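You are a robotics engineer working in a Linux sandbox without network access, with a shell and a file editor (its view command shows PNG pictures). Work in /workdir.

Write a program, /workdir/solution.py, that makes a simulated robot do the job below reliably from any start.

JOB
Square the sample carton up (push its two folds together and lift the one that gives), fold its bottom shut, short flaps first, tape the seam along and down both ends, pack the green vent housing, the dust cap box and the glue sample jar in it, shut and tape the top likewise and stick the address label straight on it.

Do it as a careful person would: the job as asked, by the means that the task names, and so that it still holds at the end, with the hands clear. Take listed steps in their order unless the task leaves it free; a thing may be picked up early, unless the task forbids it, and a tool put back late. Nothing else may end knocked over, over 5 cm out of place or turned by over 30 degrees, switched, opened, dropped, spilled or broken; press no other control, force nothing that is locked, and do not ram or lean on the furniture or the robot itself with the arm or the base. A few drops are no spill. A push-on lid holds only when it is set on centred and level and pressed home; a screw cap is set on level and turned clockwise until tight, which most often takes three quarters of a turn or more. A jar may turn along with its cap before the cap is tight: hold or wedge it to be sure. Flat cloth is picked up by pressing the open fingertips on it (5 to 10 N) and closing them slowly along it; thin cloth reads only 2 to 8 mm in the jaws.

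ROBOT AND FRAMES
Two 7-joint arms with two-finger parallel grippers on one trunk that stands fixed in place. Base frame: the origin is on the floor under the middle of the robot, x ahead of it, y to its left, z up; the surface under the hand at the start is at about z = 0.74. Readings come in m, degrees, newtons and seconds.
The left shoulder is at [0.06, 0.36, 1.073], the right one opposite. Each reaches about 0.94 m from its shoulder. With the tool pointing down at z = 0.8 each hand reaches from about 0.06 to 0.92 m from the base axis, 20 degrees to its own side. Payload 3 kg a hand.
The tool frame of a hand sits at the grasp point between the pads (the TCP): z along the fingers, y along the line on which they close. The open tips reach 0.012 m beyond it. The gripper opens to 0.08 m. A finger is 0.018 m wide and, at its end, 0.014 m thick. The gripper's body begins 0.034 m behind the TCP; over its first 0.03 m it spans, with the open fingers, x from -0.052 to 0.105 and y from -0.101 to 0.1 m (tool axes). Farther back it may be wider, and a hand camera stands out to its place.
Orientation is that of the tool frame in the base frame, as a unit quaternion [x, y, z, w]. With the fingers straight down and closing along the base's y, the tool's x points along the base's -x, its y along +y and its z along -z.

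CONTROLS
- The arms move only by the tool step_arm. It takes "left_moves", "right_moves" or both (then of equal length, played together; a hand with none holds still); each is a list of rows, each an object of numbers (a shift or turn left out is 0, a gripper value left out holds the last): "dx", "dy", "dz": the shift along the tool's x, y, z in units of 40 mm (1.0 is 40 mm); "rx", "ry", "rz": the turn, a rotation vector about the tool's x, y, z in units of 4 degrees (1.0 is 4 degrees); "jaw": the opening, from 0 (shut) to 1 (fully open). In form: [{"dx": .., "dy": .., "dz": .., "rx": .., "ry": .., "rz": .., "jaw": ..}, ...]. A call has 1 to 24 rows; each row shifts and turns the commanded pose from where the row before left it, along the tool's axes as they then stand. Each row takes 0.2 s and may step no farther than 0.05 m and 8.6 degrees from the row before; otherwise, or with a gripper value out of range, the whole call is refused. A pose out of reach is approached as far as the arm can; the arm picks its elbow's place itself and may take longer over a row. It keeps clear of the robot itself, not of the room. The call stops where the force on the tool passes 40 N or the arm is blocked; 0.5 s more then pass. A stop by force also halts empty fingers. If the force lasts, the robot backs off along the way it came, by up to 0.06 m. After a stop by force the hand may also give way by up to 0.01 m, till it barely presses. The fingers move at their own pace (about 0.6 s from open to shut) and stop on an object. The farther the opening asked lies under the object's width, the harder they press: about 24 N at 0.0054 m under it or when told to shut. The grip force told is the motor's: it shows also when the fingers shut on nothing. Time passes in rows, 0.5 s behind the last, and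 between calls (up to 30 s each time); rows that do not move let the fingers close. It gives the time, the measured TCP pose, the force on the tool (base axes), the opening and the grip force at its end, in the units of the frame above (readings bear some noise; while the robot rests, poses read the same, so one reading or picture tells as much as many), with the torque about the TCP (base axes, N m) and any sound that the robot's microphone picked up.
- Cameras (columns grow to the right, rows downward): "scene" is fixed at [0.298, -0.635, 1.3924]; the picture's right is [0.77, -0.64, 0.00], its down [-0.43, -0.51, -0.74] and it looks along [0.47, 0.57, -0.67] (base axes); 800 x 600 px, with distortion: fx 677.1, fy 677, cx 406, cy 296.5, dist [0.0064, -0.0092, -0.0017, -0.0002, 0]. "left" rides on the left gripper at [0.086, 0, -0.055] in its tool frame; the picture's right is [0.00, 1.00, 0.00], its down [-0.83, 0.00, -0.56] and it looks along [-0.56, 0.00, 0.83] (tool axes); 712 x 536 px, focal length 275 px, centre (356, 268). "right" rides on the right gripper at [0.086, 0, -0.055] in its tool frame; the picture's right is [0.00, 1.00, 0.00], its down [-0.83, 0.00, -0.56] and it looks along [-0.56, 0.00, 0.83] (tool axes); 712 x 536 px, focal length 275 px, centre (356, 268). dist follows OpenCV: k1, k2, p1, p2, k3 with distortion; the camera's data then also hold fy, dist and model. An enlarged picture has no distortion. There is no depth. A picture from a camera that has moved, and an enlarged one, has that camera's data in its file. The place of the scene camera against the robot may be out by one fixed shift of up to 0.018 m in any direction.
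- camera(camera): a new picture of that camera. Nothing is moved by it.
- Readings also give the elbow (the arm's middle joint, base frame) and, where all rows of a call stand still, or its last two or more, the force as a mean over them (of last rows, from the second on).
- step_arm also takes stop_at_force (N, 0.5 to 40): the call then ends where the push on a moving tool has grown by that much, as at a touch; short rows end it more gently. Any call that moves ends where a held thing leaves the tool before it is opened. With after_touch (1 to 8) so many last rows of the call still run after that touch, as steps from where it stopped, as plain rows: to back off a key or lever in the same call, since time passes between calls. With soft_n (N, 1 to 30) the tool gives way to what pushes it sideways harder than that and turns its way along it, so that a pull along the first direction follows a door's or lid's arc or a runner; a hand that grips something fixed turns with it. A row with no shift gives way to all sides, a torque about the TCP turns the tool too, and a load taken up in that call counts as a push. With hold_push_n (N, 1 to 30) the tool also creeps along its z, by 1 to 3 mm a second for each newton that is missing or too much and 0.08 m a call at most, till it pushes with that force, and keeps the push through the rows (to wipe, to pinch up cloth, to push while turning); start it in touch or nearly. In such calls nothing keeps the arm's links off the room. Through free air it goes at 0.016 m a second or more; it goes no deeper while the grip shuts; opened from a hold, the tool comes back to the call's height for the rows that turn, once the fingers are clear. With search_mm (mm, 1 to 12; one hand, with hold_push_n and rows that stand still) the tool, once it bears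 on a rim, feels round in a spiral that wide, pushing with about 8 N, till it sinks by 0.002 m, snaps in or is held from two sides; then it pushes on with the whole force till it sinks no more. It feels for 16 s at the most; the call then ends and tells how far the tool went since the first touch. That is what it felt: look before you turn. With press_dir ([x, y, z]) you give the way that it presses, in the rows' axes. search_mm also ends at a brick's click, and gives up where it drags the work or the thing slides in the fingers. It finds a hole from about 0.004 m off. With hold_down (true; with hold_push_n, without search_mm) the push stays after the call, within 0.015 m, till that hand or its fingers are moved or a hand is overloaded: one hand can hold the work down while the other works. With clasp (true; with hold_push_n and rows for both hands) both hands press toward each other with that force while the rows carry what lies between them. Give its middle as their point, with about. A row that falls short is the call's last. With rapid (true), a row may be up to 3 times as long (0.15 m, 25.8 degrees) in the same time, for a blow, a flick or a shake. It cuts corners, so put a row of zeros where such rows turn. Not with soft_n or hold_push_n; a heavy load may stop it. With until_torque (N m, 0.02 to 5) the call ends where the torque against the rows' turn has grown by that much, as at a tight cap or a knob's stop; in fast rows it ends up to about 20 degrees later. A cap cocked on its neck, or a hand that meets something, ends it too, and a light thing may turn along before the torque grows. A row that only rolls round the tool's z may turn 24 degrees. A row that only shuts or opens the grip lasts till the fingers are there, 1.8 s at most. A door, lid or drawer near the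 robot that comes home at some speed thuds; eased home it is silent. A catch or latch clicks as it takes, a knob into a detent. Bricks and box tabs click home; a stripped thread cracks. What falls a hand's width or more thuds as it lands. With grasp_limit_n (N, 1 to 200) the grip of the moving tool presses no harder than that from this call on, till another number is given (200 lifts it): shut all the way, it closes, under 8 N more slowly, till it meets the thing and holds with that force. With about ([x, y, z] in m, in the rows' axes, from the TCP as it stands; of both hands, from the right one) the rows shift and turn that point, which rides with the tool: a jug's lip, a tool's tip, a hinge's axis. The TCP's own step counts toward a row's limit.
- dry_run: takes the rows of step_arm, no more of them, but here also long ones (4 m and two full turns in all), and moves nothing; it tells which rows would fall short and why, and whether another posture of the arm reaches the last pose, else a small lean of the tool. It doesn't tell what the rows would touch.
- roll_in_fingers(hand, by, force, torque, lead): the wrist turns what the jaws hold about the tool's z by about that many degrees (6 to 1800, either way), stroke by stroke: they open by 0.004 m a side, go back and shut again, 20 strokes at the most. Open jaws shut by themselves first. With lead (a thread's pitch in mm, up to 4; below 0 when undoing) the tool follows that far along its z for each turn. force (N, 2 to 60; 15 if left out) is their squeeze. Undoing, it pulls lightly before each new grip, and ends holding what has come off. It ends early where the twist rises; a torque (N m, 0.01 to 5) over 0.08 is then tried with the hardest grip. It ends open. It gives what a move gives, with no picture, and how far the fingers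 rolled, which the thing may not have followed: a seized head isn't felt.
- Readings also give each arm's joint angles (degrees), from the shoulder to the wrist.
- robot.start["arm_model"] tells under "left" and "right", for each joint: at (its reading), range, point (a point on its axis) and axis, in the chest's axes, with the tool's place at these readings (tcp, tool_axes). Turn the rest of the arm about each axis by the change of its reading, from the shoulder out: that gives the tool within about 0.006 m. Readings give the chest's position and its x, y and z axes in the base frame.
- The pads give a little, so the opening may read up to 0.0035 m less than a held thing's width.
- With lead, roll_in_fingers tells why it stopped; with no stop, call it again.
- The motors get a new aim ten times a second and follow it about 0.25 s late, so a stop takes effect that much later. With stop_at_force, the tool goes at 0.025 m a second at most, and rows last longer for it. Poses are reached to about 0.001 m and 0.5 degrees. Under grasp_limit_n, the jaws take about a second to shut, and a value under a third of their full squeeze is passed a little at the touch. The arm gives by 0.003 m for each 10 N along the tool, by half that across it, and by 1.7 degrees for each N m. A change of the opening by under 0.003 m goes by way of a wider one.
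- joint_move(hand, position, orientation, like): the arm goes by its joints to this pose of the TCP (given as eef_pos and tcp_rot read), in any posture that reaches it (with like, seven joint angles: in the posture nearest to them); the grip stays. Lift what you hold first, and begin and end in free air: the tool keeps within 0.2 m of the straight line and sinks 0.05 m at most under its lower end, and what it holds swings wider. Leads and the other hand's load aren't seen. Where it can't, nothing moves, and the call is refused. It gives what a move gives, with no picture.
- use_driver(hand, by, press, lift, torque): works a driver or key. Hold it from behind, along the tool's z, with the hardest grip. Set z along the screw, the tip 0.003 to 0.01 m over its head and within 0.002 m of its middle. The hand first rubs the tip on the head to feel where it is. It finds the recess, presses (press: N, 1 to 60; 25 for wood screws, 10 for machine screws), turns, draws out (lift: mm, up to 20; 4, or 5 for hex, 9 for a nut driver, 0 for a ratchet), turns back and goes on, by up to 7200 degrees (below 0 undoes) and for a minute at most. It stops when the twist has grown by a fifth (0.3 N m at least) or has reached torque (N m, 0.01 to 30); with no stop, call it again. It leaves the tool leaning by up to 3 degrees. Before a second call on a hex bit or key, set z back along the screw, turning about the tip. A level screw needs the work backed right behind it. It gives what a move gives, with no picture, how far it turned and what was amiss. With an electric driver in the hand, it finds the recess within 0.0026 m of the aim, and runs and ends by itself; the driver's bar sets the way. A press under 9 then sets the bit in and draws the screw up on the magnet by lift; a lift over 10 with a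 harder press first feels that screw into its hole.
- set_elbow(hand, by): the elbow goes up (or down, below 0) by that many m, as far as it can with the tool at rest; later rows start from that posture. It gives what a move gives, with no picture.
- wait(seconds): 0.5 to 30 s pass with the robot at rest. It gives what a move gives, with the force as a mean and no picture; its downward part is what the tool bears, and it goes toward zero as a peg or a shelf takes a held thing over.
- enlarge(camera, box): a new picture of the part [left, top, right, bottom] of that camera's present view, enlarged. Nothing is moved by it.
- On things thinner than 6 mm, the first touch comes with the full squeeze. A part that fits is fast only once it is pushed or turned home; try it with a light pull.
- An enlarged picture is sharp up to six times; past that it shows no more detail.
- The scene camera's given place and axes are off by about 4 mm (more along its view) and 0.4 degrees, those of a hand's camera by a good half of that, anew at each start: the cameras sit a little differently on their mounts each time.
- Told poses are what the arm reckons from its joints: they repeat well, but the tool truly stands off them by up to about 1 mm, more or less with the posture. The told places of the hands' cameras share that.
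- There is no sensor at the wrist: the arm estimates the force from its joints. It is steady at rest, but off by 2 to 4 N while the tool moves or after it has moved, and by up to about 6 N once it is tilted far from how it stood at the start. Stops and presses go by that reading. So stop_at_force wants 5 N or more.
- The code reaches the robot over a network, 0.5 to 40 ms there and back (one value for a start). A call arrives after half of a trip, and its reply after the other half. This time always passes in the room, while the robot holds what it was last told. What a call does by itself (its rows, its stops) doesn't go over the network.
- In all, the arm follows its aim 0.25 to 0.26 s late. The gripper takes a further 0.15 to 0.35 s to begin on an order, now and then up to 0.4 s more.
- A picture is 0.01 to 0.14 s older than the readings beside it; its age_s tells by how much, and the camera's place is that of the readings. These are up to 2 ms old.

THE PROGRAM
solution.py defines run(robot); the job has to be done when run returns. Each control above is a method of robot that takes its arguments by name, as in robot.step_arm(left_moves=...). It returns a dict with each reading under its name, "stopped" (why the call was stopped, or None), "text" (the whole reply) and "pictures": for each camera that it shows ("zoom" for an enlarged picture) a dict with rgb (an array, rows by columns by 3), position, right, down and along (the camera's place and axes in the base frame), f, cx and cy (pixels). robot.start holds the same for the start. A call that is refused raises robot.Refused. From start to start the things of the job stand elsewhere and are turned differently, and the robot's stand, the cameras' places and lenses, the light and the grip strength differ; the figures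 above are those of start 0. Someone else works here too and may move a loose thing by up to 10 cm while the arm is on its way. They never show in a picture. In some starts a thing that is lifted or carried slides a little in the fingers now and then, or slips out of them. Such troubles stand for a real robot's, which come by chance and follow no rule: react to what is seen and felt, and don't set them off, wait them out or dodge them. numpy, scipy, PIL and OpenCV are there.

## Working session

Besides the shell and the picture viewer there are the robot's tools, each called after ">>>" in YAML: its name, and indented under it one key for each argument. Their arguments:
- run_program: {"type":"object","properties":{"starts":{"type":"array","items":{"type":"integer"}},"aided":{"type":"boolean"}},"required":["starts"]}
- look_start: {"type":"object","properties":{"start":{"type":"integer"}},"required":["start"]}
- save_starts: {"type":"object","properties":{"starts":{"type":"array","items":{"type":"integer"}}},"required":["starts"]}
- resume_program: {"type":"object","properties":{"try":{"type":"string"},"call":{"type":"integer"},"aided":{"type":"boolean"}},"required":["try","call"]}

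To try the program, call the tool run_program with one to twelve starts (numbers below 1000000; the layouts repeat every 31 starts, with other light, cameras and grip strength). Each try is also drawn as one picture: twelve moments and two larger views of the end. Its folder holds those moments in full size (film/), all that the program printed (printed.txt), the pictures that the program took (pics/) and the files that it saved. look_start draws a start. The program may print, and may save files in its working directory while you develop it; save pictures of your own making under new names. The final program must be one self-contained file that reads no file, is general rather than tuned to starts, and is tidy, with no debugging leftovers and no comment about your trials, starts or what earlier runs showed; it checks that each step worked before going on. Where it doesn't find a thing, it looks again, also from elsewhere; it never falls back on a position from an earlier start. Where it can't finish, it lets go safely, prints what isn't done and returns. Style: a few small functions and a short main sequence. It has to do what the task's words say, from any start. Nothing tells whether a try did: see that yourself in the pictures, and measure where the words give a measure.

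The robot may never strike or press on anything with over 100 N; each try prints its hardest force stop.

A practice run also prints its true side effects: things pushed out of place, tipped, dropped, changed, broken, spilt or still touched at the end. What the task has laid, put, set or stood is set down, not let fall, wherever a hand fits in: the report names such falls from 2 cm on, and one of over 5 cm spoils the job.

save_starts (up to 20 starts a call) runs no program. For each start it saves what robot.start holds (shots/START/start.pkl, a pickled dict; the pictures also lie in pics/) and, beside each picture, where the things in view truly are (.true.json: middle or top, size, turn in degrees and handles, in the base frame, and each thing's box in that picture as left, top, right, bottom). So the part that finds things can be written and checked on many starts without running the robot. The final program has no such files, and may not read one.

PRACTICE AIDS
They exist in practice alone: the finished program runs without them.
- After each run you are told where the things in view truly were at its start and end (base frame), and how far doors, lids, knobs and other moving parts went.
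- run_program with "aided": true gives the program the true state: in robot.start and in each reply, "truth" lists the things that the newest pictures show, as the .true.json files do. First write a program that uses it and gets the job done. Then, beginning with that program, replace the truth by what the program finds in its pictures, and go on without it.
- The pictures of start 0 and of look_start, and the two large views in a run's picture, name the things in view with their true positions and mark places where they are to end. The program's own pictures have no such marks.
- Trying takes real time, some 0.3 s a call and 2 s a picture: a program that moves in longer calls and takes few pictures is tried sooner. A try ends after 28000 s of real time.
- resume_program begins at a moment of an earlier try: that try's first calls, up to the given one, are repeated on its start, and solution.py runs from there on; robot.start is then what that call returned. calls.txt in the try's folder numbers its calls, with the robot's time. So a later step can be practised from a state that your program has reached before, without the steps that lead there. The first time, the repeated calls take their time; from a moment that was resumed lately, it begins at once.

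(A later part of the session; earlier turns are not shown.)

```bash
cd /workdir && sed -n '420,900p' src/c_job.py
```

```text
    arms.both(outside, (0.148, 0.072), (0.178, 0.057))
    arms.both(outside, (0.178, 0.057), jaw=OPEN)
    arms.both(push, *zip(sweep(0, 158, 6)))
    arms.wait(9)
    arms.both(push, *zip(sweep(150, 60, 10)))
    arms.both(outside, (0.148, 0.112))
    require(all(short_flap_angle(hand, carton @ at(z=rim)) > 77 for hand in arms.hands), "the short flaps do not stay down")


def fold_long_flaps(arms, carton, rim):
    def push(side, angle, rise=0.0):
        radius, tilt = np.interp(angle, [-72, -50, 0, 90], [0.08, 0.066, 0.05, 0.038]), np.interp(angle, [-48, 0, 60], [33, 10, 22])
        return on_flap(side, carton @ at(z=rim + LONG_CREASE + rise) @ rz(-90), HALF_WIDTH, angle, radius, tilt)

    first = -72 if rim == RIM_UPRIGHT else -24
    arms.travel(push, (first, 0.07), TABLE + rim + 0.12, jaw=OPEN)
    arms.both(push, *zip(sweep(first, 88, 6)), step=0.025)
    arms.wait(5)
    arms.both(push, *zip(sweep(80, 20, 10)), (20, 0.06))


def fold_shut(arms, bench, rim):
    attempt(fold_short_flaps, arms, bench[CARTON], rim)
    fold_long_flaps(arms, bench[CARTON], rim)


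def flare(arms):
    """Bends the long top flaps outward to let a hand in."""
    def pull(side, angle, rise=0.0):
        crease = WORK @ at(z=RIM_UPRIGHT + LONG_CREASE + rise) @ rz(-90)
        return on_flap(side, crease, HALF_WIDTH, angle, 0.06, np.interp(angle, [-60, 0], [0, 12]), pad=True)

    arms.travel(pull, (12, 0.05), TABLE + 0.23, jaw=OPEN)
    arms.both(pull, *zip(sweep(12, -88, 6)), step=0.02)
    arms.wait(7)
    arms.both(pull, *zip(sweep(-80, -20, 10)), (-20, 0.06))


def turn_over(arms, bench):
    """Clasps the carton by its long walls and rolls it end over end onto its taped bottom."""
    carton = find_carton(arms, bench, RIM_INVERTED, SHUT)

    def clasp(side, z, half, tilt, roll=0):
        edge = 0.009 * np.clip((90 - tilt) / 10, -1, 1)
        return carton @ at(0, 0.018, z) @ rz(-90) @ ry(roll) @ at(0, side * half, edge) @ abreast(side, tilt, edge)

    arms.travel(clasp, (0.26, 0.15, 20), jaw=0.06)
    arms.both(clasp, (0.19, 0.12, 70), (0.108, 0.1, 75))
    arms.both(clasp, (0.108, 0.077, 75), step=0.005, hold=1)
    require((arms.left.lag() - arms.right.lag()) @ carton[:3, 0] > 0.004, "the carton is not between the hands")
    arms.both(clasp, *((0.2, 0.077, 90, roll) for roll in sweep(0, 180, 6)), (0.12, 0.077, 118, 180), (0.09, 0.077, 118, 180), step=0.02)
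    arms.both(clasp, (0.075, 0.077, 118, 180), step=0.005, hold=1)
    arms.both(clasp, (0.08, 0.1, 118, 180), step=0.008)
    arms.both(clasp, (0.24, 0.11, 110, 180), *((0.24, 0.12, 90, roll) for roll in sweep(180, 0, 45)), (0.26, 0.14, 20))
    bench[CARTON] = carton @ at(0, 0.036)
    attempt(bring_to_work, arms, bench, RIM_UPRIGHT)


# Taping

GUN_HOME = "place of the tape gun"
GUN_SPOT = at(0.66, -0.56, TABLE) @ rz(-10)
GUN_CORNERS = transform(np.linalg.inv(GUN_GRIP), lattice((-0.19, -0.075, 0), (0.125, 0.054, 0.057), 1))
CREEP = 0.0004  # how far the gun sinks in the fingers for each degree that it is twisted in them


class Roller:
    """The roller of the gun in the right hand; its places are y (along the seam) and z from the middle of the lid."""

    def __init__(self, hand, lid):
        self.hand, self.lid, self.length = hand, lid, 0.1805

    def pose(self, y, z, lean=0, twist=0, x=0.0):
        """The hand's pose when the gun leans forward and is twisted in the fingers, which give like a spring."""
        grip = self.lid @ at(x, y, z) @ rx(-lean) @ at(-0.002, -0.0325, self.length)
        return grip @ ry(90) @ rz(180) @ ry(-GUN_LEAN) @ rz(twist)

    def go(self, *stations, step=0.006):
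        """Moves the roller; tells whether tape was heard coming off the roll."""
        self.hand.arms.heard = ""
        self.hand.move(*(self.pose(*station) for station in stations), step=step, hold=2)
        require_held(self.hand, GUN)
        return "rip" in self.hand.arms.heard

    def stick(self, *stations):
        """Tries one station after the other until tape is heard to take; gives the last one tried."""
        return next((station for station in stations if self.go(station, step=0.003)), stations[-1])

    def way_in(self):
        """The hand's way, low over the table, from the lying gun to the gun upright beside the carton."""
        upright = self.pose(-0.11, -0.03, x=-0.18)
        way = [blend(at(0.72, -0.52, TABLE) @ GUN_GRIP, upright, part) for part in sweep(0, 1, 0.06)]
        return [at(z=TABLE + 0.05 - transform(pose, GUN_CORNERS)[:, 2].min()) @ pose for pose in way] + [upright]

    def withdraw(self):
        y, z = self.felt()
        if y > 0.1:
            self.hand.move(self.pose(0.165, max(z, -0.02), 25), self.pose(0.16, 0.04, 5), self.pose(0.04, 0.04, x=-0.06), self.pose(0, 0.04, x=-0.18))
        else:
            self.hand.move(at(z=0.04 - z) @ self.hand.aim, self.pose(y, 0.04, x=-0.18), step=0.02)

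    def felt(self):
        """Where the roller really is."""
        return relative(self.lid, self.hand.pose() @ relative(self.pose(0, 0), self.lid))[1:3, 3]


def handy_place(hand, gun):
    """Where the gun has to lie for the hand to reach its grip."""
    return hand.within_reach(at(z=0.01) @ gun @ GUN_GRIP) @ np.linalg.inv(at(z=0.01) @ GUN_GRIP)


def slide_gun(hand, start, end):
    """Shifts the gun along the table by the end of its handle."""
    hold = at(-0.059) @ GUN_GRIP
    if not near(start, end, 0.008, 1):
        hand.move(at(z=0.05) @ start @ hold, start @ hold, jaw=0.055, step=0.02, hold=2)
        hand.grip()
        hand.move(end @ hold, step=0.008, hold=1)
        hand.open(0.055)
        hand.move(at(z=0.1) @ hand.aim)


def turn_gun(hand, gun, upturned):
    """Lifts the gun by its handle's end, so lightly held that it dangles, and lays it down with the roll on top."""
    def laying(spin, slope):
        handle_end = transform(GUN_SPOT @ at(0.16, -0.0265) @ ry(slope), (-0.285, 0, 0.031))
        return at(*handle_end) @ rz(heading(GUN_SPOT)) @ ry(-0.6 * slope) @ rz(spin) @ DOWN

    def lifting(spin):
        return gun @ at(-0.168, 0.0265 if upturned else -0.0265, 0.029) @ rz(spin + 180 * upturned) @ DOWN

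    spin = min((0, 180), key=lambda s: max(abs(hand.winding(lifting(s))), abs(hand.winding(laying(s, 0)))))
    hand.travel(at(z=0.05) @ lifting(spin), TABLE + 0.24, jaw=0.06)
    require(hand.lower_to(lifting(spin)), "the gun's handle is not where it was seen")
    hand.move(hand.aim, jaw=0, hold=12, grasp_limit_n=7)
    try:
        hand.move(at(*0.168 * gun[:2, 0], 0.31) @ hand.aim, step=0.012, hold=3)
    finally:
        hand.grip()
    hand.travel(at(z=0.04) @ laying(spin, 60), TABLE + 0.31, step=0.02)
    require_held(hand, GUN)
    hand.move(*(laying(spin, slope) for slope in sweep(60, 0, 3)), step=0.015, hold=2)
    hand.open(0.06)


def draw_gun_out(arms, top, shift, lid):
    """Draws the gun away from the carton, which the other hand holds, into the open."""
    carton = (at(z=TABLE - lid[2, 3]) @ lid, (0.17, 0.25, lid[2, 3] - TABLE + 0.03))
    slide([arms.right], [*np.linspace(top, top + (0, shift[1], 0), 8), top + shift], [carton], lambda: hold_shut(arms.left, lid))
    arms.left.park()


def fetch_gun(arms, bench, lid):
    """Finds the gun again and, if it has fallen, lays it so that it can be grasped."""
    hand, home = arms.right, bench.get(GUN_HOME, bench[GUN])
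    arms.left.park()
    for _ in range(10):
        require(find_fallen(bench, GUN, hand), "the tape gun is not to be seen")
        gun, lie = bench[GUN], bench[GUN, LIE]
        shift = GUN_SPOT[:3, 3] - transform(gun, (-0.04, 0, 0))
        if not lie and (near(gun, home, 0.05, 20) or near(gun, GUN_SPOT, 0.1, 85)):
            return
        if np.linalg.norm(shift) > 0.03:
            draw_gun_out(arms, transform(gun, (0, 0, 0.108) if lie == ON_SIDE else (-0.015, 0, 0.058)), shift, lid)
        elif lie == ON_SIDE:
            topple([hand], gun @ rz(180 * (gun[0, 1] > 0.5)), *STANDING[GUN, lie], [])
        else:
            turn_gun(hand, gun, lie == UPTURNED)
    raise Failed("could not lay the tape gun ready")


def take_gun(hand, bench):
    for _ in range(5):
        if not approach(bench, GUN, hand, GUN_GRIP, (0.16, 0.05)):
            continue
        gun = bench[GUN]
        bench.setdefault(GUN_HOME, gun)
        if not near(gun, handy_place(hand, gun), 0.008, 1):
            bench[GUN] = handy_place(hand, gun)
            slide_gun(hand, gun, bench[GUN])
            continue
        hand.move(at(z=0.035) @ gun @ GUN_GRIP, jaw=0.055, hold=1)
        if hand.lower_to(gun @ GUN_GRIP) and abs(hand.grip() - 0.022) < 0.005:
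            hand.move(at(z=0.05) @ hand.aim, step=0.02)
            return
        hand.open(0.055)
    raise Failed("could not grasp the tape gun")


def put_gun_back(roller, bench):
    hand, gun = roller.hand, handy_place(roller.hand, bench[GUN_HOME])
    hand.move(*roller.way_in()[::-1], at(z=0.05) @ gun @ GUN_GRIP)
    require_held(hand, GUN)
    hand.move(at(z=0.012) @ gun @ GUN_GRIP, step=0.02)
    hand.move(at(z=-0.001) @ gun @ GUN_GRIP, step=0.004, hold=2)
    hand.open(0.055)
    hand.move(at(z=0.1) @ hand.aim)
    bench[GUN] = bench.pop(GUN_HOME)
    slide_gun(hand, gun, bench[GUN])


def hold_down(hand, place):
    """Presses both fingertips on the long flaps and makes sure that these lie shut."""
    pose = place @ abreast(1, 30, -0.008)
    hand.move(at(z=0.045) @ pose)
    hand.move(at(z=-0.012) @ pose, step=0.007, hold=2)
    require(abs(hand.pose()[2, 3] - pose[2, 3]) < 0.006, "the long flaps do not lie shut")


def hold_shut(hand, lid):
    hand.travel(lid @ at(0, 0.065, 0.085) @ abreast(1, 30, -0.008), lid[2, 3] + 0.1, jaw=OPEN)
    hold_down(hand, lid @ at(0, 0.065))


def straighten_gun(roller):
    """Nudges the gun against the long wall, as it droops in the fingers, and takes it before the far end."""
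    hand = roller.hand
    hand.move(*roller.way_in())
    require_held(hand, GUN)
    hand.settle()
    hand.move(roller.pose(-0.1, -0.03, x=-0.15), roller.pose(-0.1, -0.03, x=-0.112), step=0.006, hold=2)
    hand.move(roller.pose(-0.1, -0.03, x=-0.125), roller.pose(-0.16, -FAR_TAIL, x=-0.12), roller.pose(-0.155, -FAR_TAIL), step=0.03)


def tape_far_end(roller):
    """Rolls up the far end wall; the hand keeps twisting to press, and a weak grip takes more twist."""
    lean, twist = -12, np.interp(roller.hand.read("gripper_force"), [17, 20, 25, 30], [12, 8, 4, 1])
    laid = roller.go((-0.144, -FAR_TAIL, lean), (-0.131, -FAR_TAIL, lean), step=0.004)
    y = roller.felt()[0] + 0.005
    if not (roller.go(*((y, -FAR_TAIL, lean, part) for part in sweep(0, twist, 2))) or laid):
        twist = roller.stick(*((y, -FAR_TAIL, lean, twist + more) for more in (3, 6)))[3]
    for z in (-0.027, -0.008):
        twist = roller.stick(*((y, z, lean, min(20, twist + more)) for more in (2, 5)))[3]
    roller.go(*((y, z, lean, part) for part in sweep(twist, 0, 3)))
    roller.length += CREEP * twist


def tape_top(roller, holder):
    roller.go((-0.14, 0, -12), (-0.135, 0.028, -10), (-0.11, 0.028, -8), (-0.11, 0.007, -8))
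    roller.length += roller.felt()[1] - 0.0125
    roller.go((-0.11, 0.009, -8), (-0.06, 0.009, -8))
    require(roller.hand.read("opening") < 0.025, "the roller sticks on the top")
    holder.move(at(z=0.055) @ holder.aim, step=0.01)
    hold_down(holder, roller.lid @ at(0.066, 0.04) @ rz(-90))
    along = ((y, np.interp(y, [-0.06, 0.04, 0.12], [-8, 0, 32])) for y in sweep(-0.06, 0.118, 0.006))
    roller.go(*((y, 0.009 - lean / 30000, lean) for y, lean in along))


def tape_near_end(roller):
    """Rolls down the near end wall, pushing nearly along the handle, and tips the blade onto the tape."""
    steep = np.interp(roller.hand.read("gripper_force"), [17, 26], [92, 74])
    over_edge = ((0.124 + 0.016 * sin(a), 0.012 * cos(a), np.interp(a, [0, 90], [32, steep])) for a in sweep(0, 90, 10))
    roller.go(*over_edge, (0.14, -0.008, steep))
    roller.hand.settle()
    roller.go((0.131, -0.008, steep), step=0.003)
    y = roller.felt()[0] - 0.004
    roller.go((y, -0.008, steep))
    for z in (-0.027, -NEAR_TAIL):
        roller.stick((y - 0.001, z, steep), (y - 0.003, z - 0.003, steep))
    for lean in (60, 50, 44, 40, 36, 33, 30):
        roller.go(*((y, -NEAR_TAIL, part, np.interp(part, [45, 70], [-4, 0])) for part in sweep(steep, lean)), step=0.015)
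        steep, cut = lean, roller.hand.arms.heard.endswith("snap") and lean < 50
        if cut:
            break
    roller.go((y + 0.005, -NEAR_TAIL, lean), (0.165, -NEAR_TAIL, lean))
    require(cut, "the tape is not cut")


def tape_seam(arms, bench, rim):
    left, right = arms.hands
    lid = find_lid(arms, bench, rim)
    roller = Roller(right, lid)
    right.park()
    hold_shut(left, lid)
    take_gun(right, bench)
    try:
        straighten_gun(roller)
        tape_far_end(roller)
        tape_top(roller, left)
        tape_near_end(roller)
    finally:
        left.move(at(z=0.05) @ left.aim, at(0, 0.12, 0.15) @ left.aim, step=0.02)
        require_held(right, GUN)
        roller.withdraw()
        put_gun_back(roller, bench)
    check_tape(arms, lid)


def tape(arms, bench, rim):
    attempt(tape_seam, arms, bench, rim, mend=lambda: fetch_gun(arms, bench, find_lid(arms, bench, rim)))


# The label; its pose has +x from the free end toward the feeder

def by_tab(label, peeled, pitch, skew):
    """The pinch on the label's free end when that is bent up by pitch and a further length is peeled off."""
    return label @ at(peeled - 0.019) @ ry(pitch) @ at(-0.031 - peeled) @ rz(-skew) @ ry(-90) @ rz(-90) @ DOWN


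def pinch_skew(hand, label):
    """The least slant of the pinch that keeps the wrist bent and the hand clear of the carton."""
    bend = heading(label) - bearing(label[:3, 3] - hand.shoulder)
    return np.clip(bend - np.clip(bend, np.interp(label[1, 3], [0.05, 0.15], [13, 20]), np.interp(label[1, 3], [0, 0.05], [15, 45])), -24, 43)


def peel_label(arms, bench):
    hand = arms.left
    for _ in range(3):
        hand.travel(viewpoint(transform(bench[LABEL], (0, 0, FEEDER_HEIGHT)), -30, 0.22, 40), jaw=OPEN)
        label = find(bench, LABEL, hand) @ at(z=FEEDER_HEIGHT)
        skew = pinch_skew(hand, label)
        pinch = at(z=0.001) @ by_tab(label, 0, 35, skew)
        around = at(*label[:3, :3] @ (-0.006, 0, -0.011)) @ pinch
        hand.travel(at(*label[:3, :3] @ (-0.028, 0, 0.006)) @ around, TABLE + 0.24, jaw=0.04)
        hand.move(around, pinch, step=0.005)
        hand.open(0.008)
        hand.grip()
        hand.move(by_tab(label, 0, 50, skew), by_tab(label, 0.12, 50, skew), step=0.006)
        if not label_on_feeder(hand, label):
            return skew
        hand.open()
    raise Failed("could not peel the label off")


def stick_label(arms, bench):
    carton = find_carton(arms, bench, RIM_UPRIGHT, SHUT)
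    label = carton @ at(0.036, 0.024, RIM_UPRIGHT + LID) @ rz(-90)
    left, right = arms.hands

    def dab(x, y, z):
        return label @ at(x, y, z + 0.007) @ rz(-30) @ ry(34) @ rz(-150) @ DOWN @ at(z=-TIP)

    right.park()
    skew = peel_label(arms, bench)
    left.travel(by_tab(label @ at(0.034, 0, 0.09), 0, 45, skew), TABLE + 0.26)
    left.move(by_tab(label @ at(0.034, 0, 0.065), 0, 45, skew), by_tab(label @ at(0.016, 0, 0.038), 0, 45, skew),
              by_tab(label @ at(z=0.002), 0, 57 + skew / 10, skew), step=0.005)
    right.travel(at(0, -0.08, 0.04) @ dab(0.046, -0.014, 0.012), TABLE + 0.2, jaw=0)
    right.move(dab(0.046, -0.014, 0.012), step=0.02)
    right.move(dab(0.046, -0.014, -0.006), step=0.004, hold=3)
    left.open(0.02)
    free = at(*label[:3, :3] @ (-0.006, 0, 0.01)) @ left.aim
    left.move(free, at(*label[:3, :3] @ (-0.045, 0, 0)) @ free, step=0.003)
    left.move(at(*label[:3, :3] @ (-0.08, 0.1, 0.1)) @ free)
    left.park()
    for x, y in ((0, -0.018), (-0.038, -0.018), (-0.038, 0.018), (0, 0.018), (0.038, 0.018)):
        right.move(at(z=0.018) @ right.aim, dab(x, y, 0.012), dab(x, y, -0.006), step=0.006, hold=3)
    right.move(at(z=0.03) @ right.aim, step=0.01)
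    check_label(right, label)


# The job

def let_go(arms):
    """Sets down whatever a hand still holds, opens the fingers and lifts them clear."""
    for hand in arms.hands:
        with suppress(Failed, arms.robot.Refused):
            if hand.read("gripper_force") > 8 and 0.012 < hand.read("opening") < 0.06:
                hand.move(at(z=TABLE + 0.02 - hand.aim[2, 3]) @ hand.aim, step=0.005, stop_at_force=8)
        with suppress(Failed, arms.robot.Refused):
            hand.open(min(OPEN, hand.read("opening") + 0.02))
        with suppress(Failed, arms.robot.Refused):
            hand.rise()
    for hand in arms.hands:
        with suppress(Failed, arms.robot.Refused):
            hand.park()


def attempt(step, arms, *arguments, mend=None):
    """Does a step, and again if it fails; mend, if given, first puts right what the failure has left."""
    for again in range(4):
        try:
            if again and mend:
                mend()
            return step(arms, *arguments)
        except Failed as trouble:
            print(f"Trouble: {trouble}.")
            let_go(arms)
    raise Failed(f"{step.__name__.replace('_', ' ')} does not work")


def run(robot):
    arms, bench = Arms(robot), {}
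    steps = [("find the things", lambda: survey(arms, bench)),
             ("clear the work area", lambda: clear_work_area(arms, bench)),
             ("square the carton up", lambda: square_up(arms, bench)),
             ("fold the bottom", lambda: fold_shut(arms, bench, RIM_INVERTED)),
             ("tape the bottom", lambda: tape(arms, bench, RIM_INVERTED)),
             ("turn the carton over", lambda: turn_over(arms, bench)),
             ("pack the goods", lambda: pack(arms, bench)),
             ("fold the top", lambda: fold_shut(arms, bench, RIM_UPRIGHT)),
             ("tape the top", lambda: tape(arms, bench, RIM_UPRIGHT)),
             ("stick the label on", lambda: stick_label(arms, bench))]
    steps = choose(steps, arms, bench)
    try:
        while steps:
            begin(steps[0][0], arms, bench)
            steps[0][1]()
            steps.pop(0)
        for hand in arms.hands:
            hand.park()
    except (Failed, robot.Refused) as trouble:
        print(f"Stopped: {trouble}. Not done: {', '.join(name for name, _ in steps)}.")
        failed(arms)
        let_go(arms)
```

```bash
cd /workdir && cat src/b_see.py
```

```text
# Seeing

OWN_FINGERS = [[(x, side * y, z) for x, (y, z) in product((-0.014, 0.014), ((0.035, 0.016), (0.054, 0.016), (0.035, -0.04), (0.074, -0.04)))]
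               for side in (-1, 1)]
PAD_BORDER = np.vstack([lattice((0.0088, 0.0489, -0.003), (0.0088, 0.0489, 0.008), 0.001),
                        lattice((-0.007, 0.0489, -0.0044), (0.007, 0.0489, -0.0044), 0.001)])
WOOD = np.array([150, 116, 78])


def ramp(values, none, full):
    return np.clip((values - none) / (full - none), 0, 1)


def colours(rgb):
    """How much each pixel is of each colour, from 0 to 1."""
    r, g, b = np.log((rgb + 4) / float(WOOD[1])).transpose(2, 0, 1)
    white = ramp(r - b, 0.45, 0.25) * ramp(g, -0.25, 0.05) * ramp(r - g, -0.1, -0.05)
    magenta = ramp(r - g, 0.35, 0.65) * ramp(b - g, 0.03, 0.18)
    return {"green": ramp(abs(r - g + 0.2), 0.32, 0.16) * ramp(2 * g - r - b, 0.08, 0.18),
            "white": white, "magenta": magenta,
            "red": ramp(r - g, 0.6, 0.85) * ramp(abs(b - g + 0.15), 0.4, 0.28),
            "black": ramp(g, -0.45, -0.8) * ramp(abs(r - b), 0.55, 0.35),
            "brown": ramp(r - b, 0.3, 0.45), "amber": ramp(r - b, 0.7, 0.78) * ramp(r - g, 0.5, 0.4),
            "orange": ramp(r - g, 0.3, 0.38) * ramp(b - g, -0.1, -0.25)}


def edge_field(rgb):
    """The colour gradient with its angle doubled, so that its sign drops out, and its length levelled off at 1."""
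    smooth = cv2.GaussianBlur(np.log(rgb + 12), (0, 0), 0.9)
    du, dv = (cv2.Sobel(smooth, -1, *order) / 8 for order in ((1, 0), (0, 1)))
    return np.dstack([(du * du - dv * dv).sum(2), (2 * du * dv).sum(2)]) / ((du * du + dv * dv).sum(2, keepdims=True) + 0.0025)


class View:
    """A picture of a hand's camera, taken with open fingers."""

    def __init__(self, picture, hand):
        self.axes = np.array([picture[axis] for axis in ("right", "down", "along")])
        self.origin = transform(hand.pose(), hand.camera)
        self.focus, self.centre = picture["f"], np.array([picture["cx"], picture["cy"]]) - 0.5
        self.rgb = cv2.GaussianBlur(np.float32(picture["rgb"] * hand.gain), (0, 0), 0.7)
        self.free = np.zeros(self.rgb.shape[:2], np.float32)
        self.free[:-60] = 1
        for finger in OWN_FINGERS:
            cv2.fillConvexPoly(self.free, cv2.convexHull(np.int32(self.pixels(transform(hand.pose(), finger)))), 0)
        self.colours = {name: ndimage.grey_closing(share, 7) * self.free for name, share in colours(self.rgb).items()}
        self.edges = edge_field(self.rgb) * self.free[..., None]

    def pixels(self, points):
        seen = (points - self.origin) @ self.axes.T
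        return np.float32(self.focus * seen[..., :2] / np.maximum(seen[..., 2:], 0.005) + self.centre)

    def sample(self, image, points):
        """The image's values at a two-dimensional array of points."""
        return cv2.remap(image, self.pixels(points), None, cv2.INTER_LINEAR)

    def edge_along(self, points, onward, blur):
        """How clearly (up to 1) an edge runs from each of the points toward its onward point."""
        u, v = np.moveaxis(self.pixels(onward) - self.pixels(points), 2, 0)
        seen = self.sample(cv2.GaussianBlur(self.edges, (0, 0), blur), points)
        return (seen[..., 0] * (v * v - u * u) - seen[..., 1] * 2 * u * v) / (u * u + v * v + 0.1)


def best_fit(score, spans, finest):
    """The parameters within their spans that score best, and their score; score takes one row for each candidate."""
    best, steps, reach = np.zeros(len(spans)), np.divide(spans, 6), 6
    while True:
        candidates = best + steps * np.array(list(product(range(-reach, reach + 1), repeat=len(spans))))
        scores = score(candidates)
        best = candidates[scores.argmax()]
        if steps[0] <= finest:
            return best, scores.max()
        steps, reach = steps / 2, 3


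def calibrate(hand):
    """Finds the camera's true place from the pads' borders, and its colour cast from the wooden top."""
    view = hand.look()
    pads, fingers = (np.vstack([(PAD_BORDER + (0, shift, 0)) * (1, side, 1) for side in (-1, 1)]) for shift in (-0.0007, 0.0007))

    def contrast(shifts):
        light, dark = (view.sample(view.rgb.min(2), transform(hand.pose(), points - shifts[:, None])) for points in (fingers, pads))
        return np.tanh((light - dark) / 100).mean(1)

    hand.camera = hand.camera + best_fit(contrast, (0.009, 0.009, 0.009), 0.0002)[0]
    table = view.sample(view.rgb * view.free[..., None], lattice((0.55, -0.9, TABLE), (0.95, 0.3, TABLE))[None])[0]
    hand.gain = WOOD / np.median(table[table[:, 0] > 1.4 * table[:, 2] + 1], axis=0)


def wire(*corners):
    """Points along a chain of corners, each paired with a point a little farther along."""
    lines = [np.linspace(a, b, 3 + int(np.linalg.norm(np.subtract(b, a)) / 0.016)) for a, b in zip(corners, corners[1:])]
    return np.vstack([np.stack([line[1:-1], line[2:]], axis=1) for line in lines])


def rectangle(length, width, z, x=0.0, y=0.0):
    """Points on its outline and their outward normals."""
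    along = np.linspace(-0.42, 0.42, 7)
    marks = [((t, side / 2), (0, side)) for t, side in product(along, (-1, 1))]
    marks += [((side / 2, t), (side, 0)) for t, side in product(along[1:-1], (-1, 1))]
    return np.array([[(x + u * length, y + v * width, z), (*normal, 0)] for (u, v), normal in marks])


def circle(radius, z):
    return np.array([[(radius * cos(a), radius * sin(a), z), (cos(a), sin(a), 0)] for a in range(0, 360, 15)])


def polygon(z, *corners):
    sides = wire(*((x, y, z) for x, y in (*corners, corners[0])))
    outward = np.cross(sides[:, 1] - sides[:, 0], (0, 0, 1))
    return np.stack([sides[:, 0], outward / np.linalg.norm(outward, axis=1, keepdims=True)], axis=1)


def block(colour, length, width, height):
    return range(0, 180, 12), [(colour, rectangle(length, width, height), rectangle(length, width, 0.001))]


def raised_handle(pitch):
    return rectangle(0.128, 0.034, 0.0375, -0.125) @ ry(pitch)[:3, :3].T + [(0, 0, 0.054), (0, 0, 0)]


# For each thing: the headings to try, and its coloured parts, each with the outlines of its top and perhaps its foot
LOOKS_LIKE = {
    HOUSING: (range(0, 180, 12), [("green", rectangle(0.095, 0.044, 0.028), rectangle(0.11, 0.054, 0.002))]),
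    BOX: (range(0, 360, 12), [("magenta", rectangle(0.089, 0.0098, 0.036, y=0.0196)),
                              ("white", rectangle(0.089, 0.039, 0.036, y=-0.005), rectangle(0.089, 0.049, 0.001))]),
    JAR: ([0], [("black", circle(0.0225, 0.044), circle(0.0228, 0.034))]),
    GUN: (range(0, 360, 6), [("red", circle(0.036, 0.054)),
                              ("red", rectangle(0.128, 0.022, 0.044, -0.125, -0.0265), rectangle(0.128, 0.022, 0.014, -0.125, -0.0265))]),
    LABEL: (range(-72, 73, 12), [("white", rectangle(0.115, 0.077, FEEDER_HEIGHT))])}

# The other ways in which a thing may lie after a fall
LIE, UPTURNED, ON_SIDE, ON_END = "lie", "upturned", "on its side", "on its end"
FALLEN = {
    (HOUSING, UPTURNED): block("green", 0.11, 0.054, 0.03), (HOUSING, ON_SIDE): block("green", 0.103, 0.031, 0.05),
    (BOX, UPTURNED): block("white", 0.089, 0.049, 0.036), (BOX, ON_SIDE): block("white", 0.089, 0.035, 0.05),
    (BOX, ON_END): block("white", 0.049, 0.035, 0.09),
    (JAR, UPTURNED): ([0], [("amber", circle(0.0215, 0.045), circle(0.0215, 0.012))]),
    (JAR, ON_SIDE): (range(0, 360, 15), [(colour, *(rectangle(length, 0.044, z, x) for z in (0.035, 0.023, 0.044)))
                                         for colour, length, x in (("amber", 0.034, -0.005), ("black", 0.011, 0.017))]),
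    (GUN, UPTURNED): (range(0, 360, 6), [("white", polygon(0.057, (-0.073, -0.014), (0.027, -0.014), (0.108, 0.06), (-0.072, 0.04))),
                                         ("red", rectangle(0.116, 0.022, 0.044, -0.131, 0.0265), rectangle(0.116, 0.022, 0.014, -0.131, 0.0265))]),
    (GUN, ON_SIDE): (range(0, 360, 6), [("orange", rectangle(0.108, 0.048, 0.06), rectangle(0.108, 0.048, 0.1)),
                                        ("red", raised_handle(-21), raised_handle(52))])}
GRASPED_HIGHER = {(BOX, ON_SIDE): 0.012, (JAR, ON_SIDE): -0.006}


def placed(points, candidates):
    """The points of a thing for each candidate (x, y, heading) of its place."""
    x, y, angle = candidates.T[:, :, None]
    u, v, z = points.T
    return np.stack([x + u * cos(angle) - v * sin(angle), y + u * sin(angle) + v * cos(angle), z + 0 * x], axis=2)


def locate(views, name, lie, spots, tolerance=0.005):
    """How well (0 to 1) the thing's outlines fit at the spot where they fit best, and its pose there."""
    headings, parts = FALLEN[name, lie] if lie else LOOKS_LIKE[name]
    level = spots[0, 2]

    def fit(candidates, band):
        def stands_out(view, colour, outline):
            inner, outer = (view.sample(view.colours[colour], placed(outline[:, 0] + way * outline[:, 1] + (0, 0, level), candidates))
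                            for way in (-band, band))
            return inner * (1 - outer)

        return np.mean([np.max([stands_out(view, colour, outline) for outline in outlines], 0).mean(1)
                        for view, (colour, *outlines) in product(views, parts)], 0)

    colour, outline = parts[0][:2]
    coloured = cv2.dilate(views[-1].colours[colour], np.ones((131 if colour == "magenta" else 7,) * 2))
    spots = spots[views[-1].sample(coloured, spots[None] + (0, 0, outline[0, 0, 2]))[0] > 0.5]
    if not len(spots):
        return 0, at()
    candidates = [spots * (1, 1, 0) + (0, 0, angle) for angle in headings]
    start = np.vstack(candidates)[np.argmax([fit(some, 0.006) for some in candidates])]
    shift, _ = best_fit(lambda shifts: sum(fit(start + shifts, band) for band in (0.001, 0.0025, 0.004)), (0.012, 0.012, 12), 0.0003)
    x, y, angle = start + shift
    return fit(np.array([(x, y, angle)]), tolerance)[0], at(x, y, level + GRASPED_HIGHER.get((name, lie), 0)) @ rz(angle)


def mirrored(points, *axes):
    for axis in axes:
        points = np.vstack([points, points * (1 - 2 * np.eye(3)[axis])])
    return points


def flat_edges():
    outline = wire((0, 0.12, 0.008), (0.128, 0.12, 0.008), (0.131, -0.28, 0.008), (0, -0.28, 0.008))
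    creases = wire((0.047, 0.12, 0.009), (0.047, -0.042, 0.009)), wire((0.051, -0.28, 0.009), (0.051, -0.042, 0.009), (0, -0.042, 0.009))
    return mirrored(np.vstack([outline, *creases, *[wire((0.05, -0.042, 0.008), (0.13, -0.042, 0.008))] * 5]), 0)


def carton_edges(rim, flap):
    """The standing carton with its long flaps bent inward by an angle; at SHUT it is taped."""
    x, y, crease = HALF_WIDTH + 0.002, HALF_LENGTH + 0.002, rim + LONG_CREASE
    body = [wire((x, 0, 0), (x, y, 0), (0, y, 0)), wire((x, y, 0), (x, y, crease), (x, 0, crease))]
    if flap == SHUT:
        top = [wire((x, y, crease), (0, y, crease)), wire((TAPE / 2, 0, rim + LID), (TAPE / 2, y, rim + LID))]
    else:
        tip, height = x - FLAP * sin(flap), crease + FLAP * cos(flap)
        top = [wire((x, y, rim), (x, y, rim + FLAP), (0, y, rim + FLAP)), wire((x, y, crease), (tip, y - 0.004, height), (tip, 0, height))]
    return mirrored(np.vstack(body + top), 0, 1)


def fit_edges(views, edges, guess, spans):
    """How well (0 to about 1) a wire frame lies on the pictures' edges where it fits best, and its pose there."""
    def fit(shifts, blur):
        points, onward = (placed(edges[:, i] + (0, 0, TABLE), origin + shifts) for i in (0, 1))
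        return np.mean([view.edge_along(points, onward, blur).mean(1) for view in views], 0)

    origin = np.r_[guess[:2, 3], heading(guess)]
    shifts = lattice(np.negative(spans) / (1, 1, 500), np.divide(spans, (1, 1, 500)), 0.008) * (1, 1, 500)
    scores = np.hstack([fit(some, 3) for some in np.array_split(shifts, 12)])
    options = [(start, *best_fit(lambda more: fit(start + more, 1.2), (0.009, 0.009, 4.5), 0.0004)) for start in shifts[scores.argsort()[-3:]]]
    start, more, score = max(options, key=lambda option: option[2])
    x, y, angle = origin + start + more
    return score / 0.45, at(x, y, TABLE) @ rz(angle)


# Finding the things and checking the work

SURE, LIKELY, POSSIBLE = 0.85, 0.72, 0.45


def surest(sightings):
    return max(sightings, key=lambda sighting: sighting[0])


def lies(name):
    return [None, *(lie for other, lie in FALLEN if other == name)]


def is_round(bench, name):
    return name == JAR and bench.get((JAR, LIE)) != ON_SIDE


def spots_for(bench, name):
    """Where on the table a thing may lie."""
    first, last = (-0.92, -0.18) if name == GUN else (-0.18, bench[NEIGHBOUR][1, 3] + 0.07)
    spots = lattice((0.53, first, TABLE), (0.98, last, TABLE), 0.008)
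    return spots[np.linalg.norm(spots - transform(bench[LABEL], (0.026, 0, 0)), axis=1) > 0.07] if name in GOODS else spots


def sight(view, bench, name, lie=None):
    if name == FLAT:
        return fit_edges([view], flat_edges(), at(0.69, bench[FLAT][1, 3] if FLAT in bench else -0.22), (0.15, 0.2, 56))
    return locate([view], name, lie, spots_for(bench, name))


def look_at(hand, target, towards, distance, slant=20):
    hand.travel(hand.within_reach(viewpoint(target[:3, 3], towards * hand.side, distance, slant)), TABLE + 0.24, jaw=OPEN)
    return hand.look()


def find(bench, name, hand):
    """Looks for a thing from where the hand is and, if need be, from round its last place."""
    last, lie = bench[name], bench.get((name, LIE))
    score, pose = sight(hand.look(), bench, name, lie)
    if score < (POSSIBLE if near(last, pose, 0.012, 180) else SURE):
        for y, towards in ((0, -20), (-0.1, -60), (0.1, 20)):
            target, distance = (pose, 0.28) if score > POSSIBLE and not y else (at(y=y * hand.side) @ last, 0.36)
            score, pose = surest([(score, pose), sight(look_at(hand, target, towards, distance), bench, name, lie)])
            if score > SURE:
                break
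        require(score > LIKELY, f"the {name} is not to be seen")
    turned = 0 if is_round(bench, name) else wrap(heading(pose) - heading(last), 180 if name in GOODS else 360)
    bench[name] = at(*pose[:3, 3]) @ rz(heading(last) + turned)
    return bench[name]


def find_fallen(bench, name, hand):
    """Looks for a thing whichever way it lies, first over the table and then round it; tells whether it is seen."""
    def sighting(views, tolerance):
        return surest((*locate(views, name, lie, spots_for(bench, name), tolerance), lie) for lie in lies(name))

    hand.park()
    views = [look_at(hand, at(0.74, 0.33 * hand.side - 0.17 + y, TABLE), -30, 0.35, 15) for y in (-0.08, 0.08)]
    score, pose, _, view = surest((*sighting([view], 0.005), view) for view in views)
    views = [view]
    for towards in (-110, -70):
        if score > 0.2:
            views.append(look_at(hand, pose, towards, 0.35, 0))
            score, pose, _ = sighting(views[-1:], 0.005)
    if score < (POSSIBLE if name == GUN else LIKELY):
        return False
    _, bench[name], bench[name, LIE] = sighting(views, 0.004 if name == GUN else 0.002)
    return True


def survey(arms, bench):
    """Finds where the wooden top ends and where the things of the job lie."""
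    arms.travel(lambda side: viewpoint((0.72, 0.23 * side - 0.13, TABLE), 0, 0.4), (), jaw=OPEN)
    for hand in arms.hands:
        calibrate(hand)
    left, right = (hand.look() for hand in arms.hands)
    top = np.array([lattice((0.56, y, TABLE), (0.86, y, TABLE)) for y in sweep(0.1, 0.6, 0.003)])
    bench[NEIGHBOUR] = at(*top[np.cumsum(left.sample(left.colours["brown"], top).mean(1) - 0.3).argmax()].mean(0))
    for name in (LABEL, *GOODS, FLAT, GUN):
        hand, view = (arms.right, right) if name in (FLAT, GUN) else (arms.left, left)
        score, bench[name] = sight(view, bench, name)
        if score < SURE:
            bench[name] = at(0.75, {FLAT: -0.22, GUN: -0.6}.get(name, 0.08), TABLE)
            arms.other(hand).park()
            find(bench, name, hand)


def find_carton(arms, bench, rim, *flaps):
    """Looks at the standing carton from both sides; it is sought near its last place first."""
    def sighting(spans):
        return surest(fit_edges(views, carton_edges(rim, flap), last, spans) for flap in flaps)

    last = bench[CARTON]
    for towards in (65, 80, 50):
        arms.travel(lambda side: viewpoint(transform(last, (0, 0, rim)), -towards * side, 0.38, 36), (), jaw=OPEN)
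        views = [hand.look() for hand in arms.hands]
        score, pose = sighting((0.04, 0.04, 12))
        stayed = score > POSSIBLE and near(last, pose, 0.012, 4)
        if not stayed:
            score, pose = sighting((0.13, 0.13, 36))
        if stayed or score > 0.6:
            bench[CARTON] = pose
            return pose
    raise Failed("the carton is not to be seen standing as it should")


def find_lid(arms, bench, rim):
    return find_carton(arms, bench, rim, AJAR, SHUT) @ at(z=rim + LID)


def find_inside(bench, name, hand):
    """Tells whether a good is seen in the open carton."""
    floor = transform(WORK, lattice((-0.06, -0.1, LID), (0.06, 0.1 if name == HOUSING else 0.035, LID), 0.008))
    for towards in (50, 90, 10):
        view = look_at(hand, WORK @ at(z=0.03), towards, 0.3, 5)
        score, pose = max((locate([view], name, lie, floor) for lie in lies(name)), key=lambda sighting: min(sighting[0], LIKELY))
        if score > POSSIBLE and is_inside(pose):
            bench[name] = pose
            return True
    return False


def is_inside(pose):
    return all(abs(relative(WORK, pose)[:2, 3]) < (HALF_WIDTH, HALF_LENGTH))


def short_flap_angle(hand, crease):
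    """How far the short flap under the hand is bent inward."""
    angles = sweep(0, 120, 2)
    edges = mirrored(wire((HALF_WIDTH - 0.003, 0, 0), (HALF_WIDTH - 0.003, 0, FLAP), (0, 0, FLAP)), 0)
    flaps = np.array([transform(crease @ at(y=hand.side * HALF_LENGTH) @ rx(hand.side * angle), edges) for angle in angles])
    return angles[hand.look().edge_along(flaps[:, :, 0], flaps[:, :, 1], 2).mean(1).argmax()]


def tape_cover(views, lid):
    """The shares of the seam and of the two ends that are seen under tape from these ends."""
    def cover(view, points):
        return view.sample(view.colours["orange"], transform(lid, points)[None])

    seam = lattice((-0.016, 0.005 - HALF_LENGTH, 0), (0.016, HALF_LENGTH - 0.005, 0), 0.004)
    end = lattice((-0.016, HALF_LENGTH + 0.003, -0.054), (0.016, HALF_LENGTH + 0.003, -0.006), 0.004)
    left, right = views
    return np.maximum(cover(left, seam), cover(right, seam)).mean(), cover(left, end).mean(), cover(right, end * (1, -1, 1)).mean()


def check_tape(arms, lid):
    def before_end(side):
        hand = arms.left if side > 0 else arms.right
        return hand.within_reach(viewpoint(transform(lid, (0, side * HALF_LENGTH, -LID)), -20 if side > 0 else 125, 0.2, 48))

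    arms.travel(before_end, (), lid[2, 3] + 0.094, jaw=OPEN)
    require(min(tape_cover([hand.look() for hand in arms.hands], lid)) > 0.85, "the tape does not cover the seam and both ends")


def label_on_feeder(hand, label):
    view = hand.look()
    return view.sample(view.colours["white"], transform(label, lattice((-0.01, -0.03, 0), (0.05, 0.03, 0)))[None]).mean() > 0.4


def check_label(hand, label):
    hand.travel(viewpoint(label[:3, 3], 70, 0.2), TABLE + 0.2, jaw=OPEN)
    score, pose = locate([hand.look()], LABEL, None, transform(label, lattice((-0.08, -0.05, -FEEDER_HEIGHT), (0.08, 0.05, -FEEDER_HEIGHT), 0.008)))
    require(score > POSSIBLE and abs(wrap(heading(pose) - heading(label), 180)) < 8, "the label does not lie straight on the carton")
```

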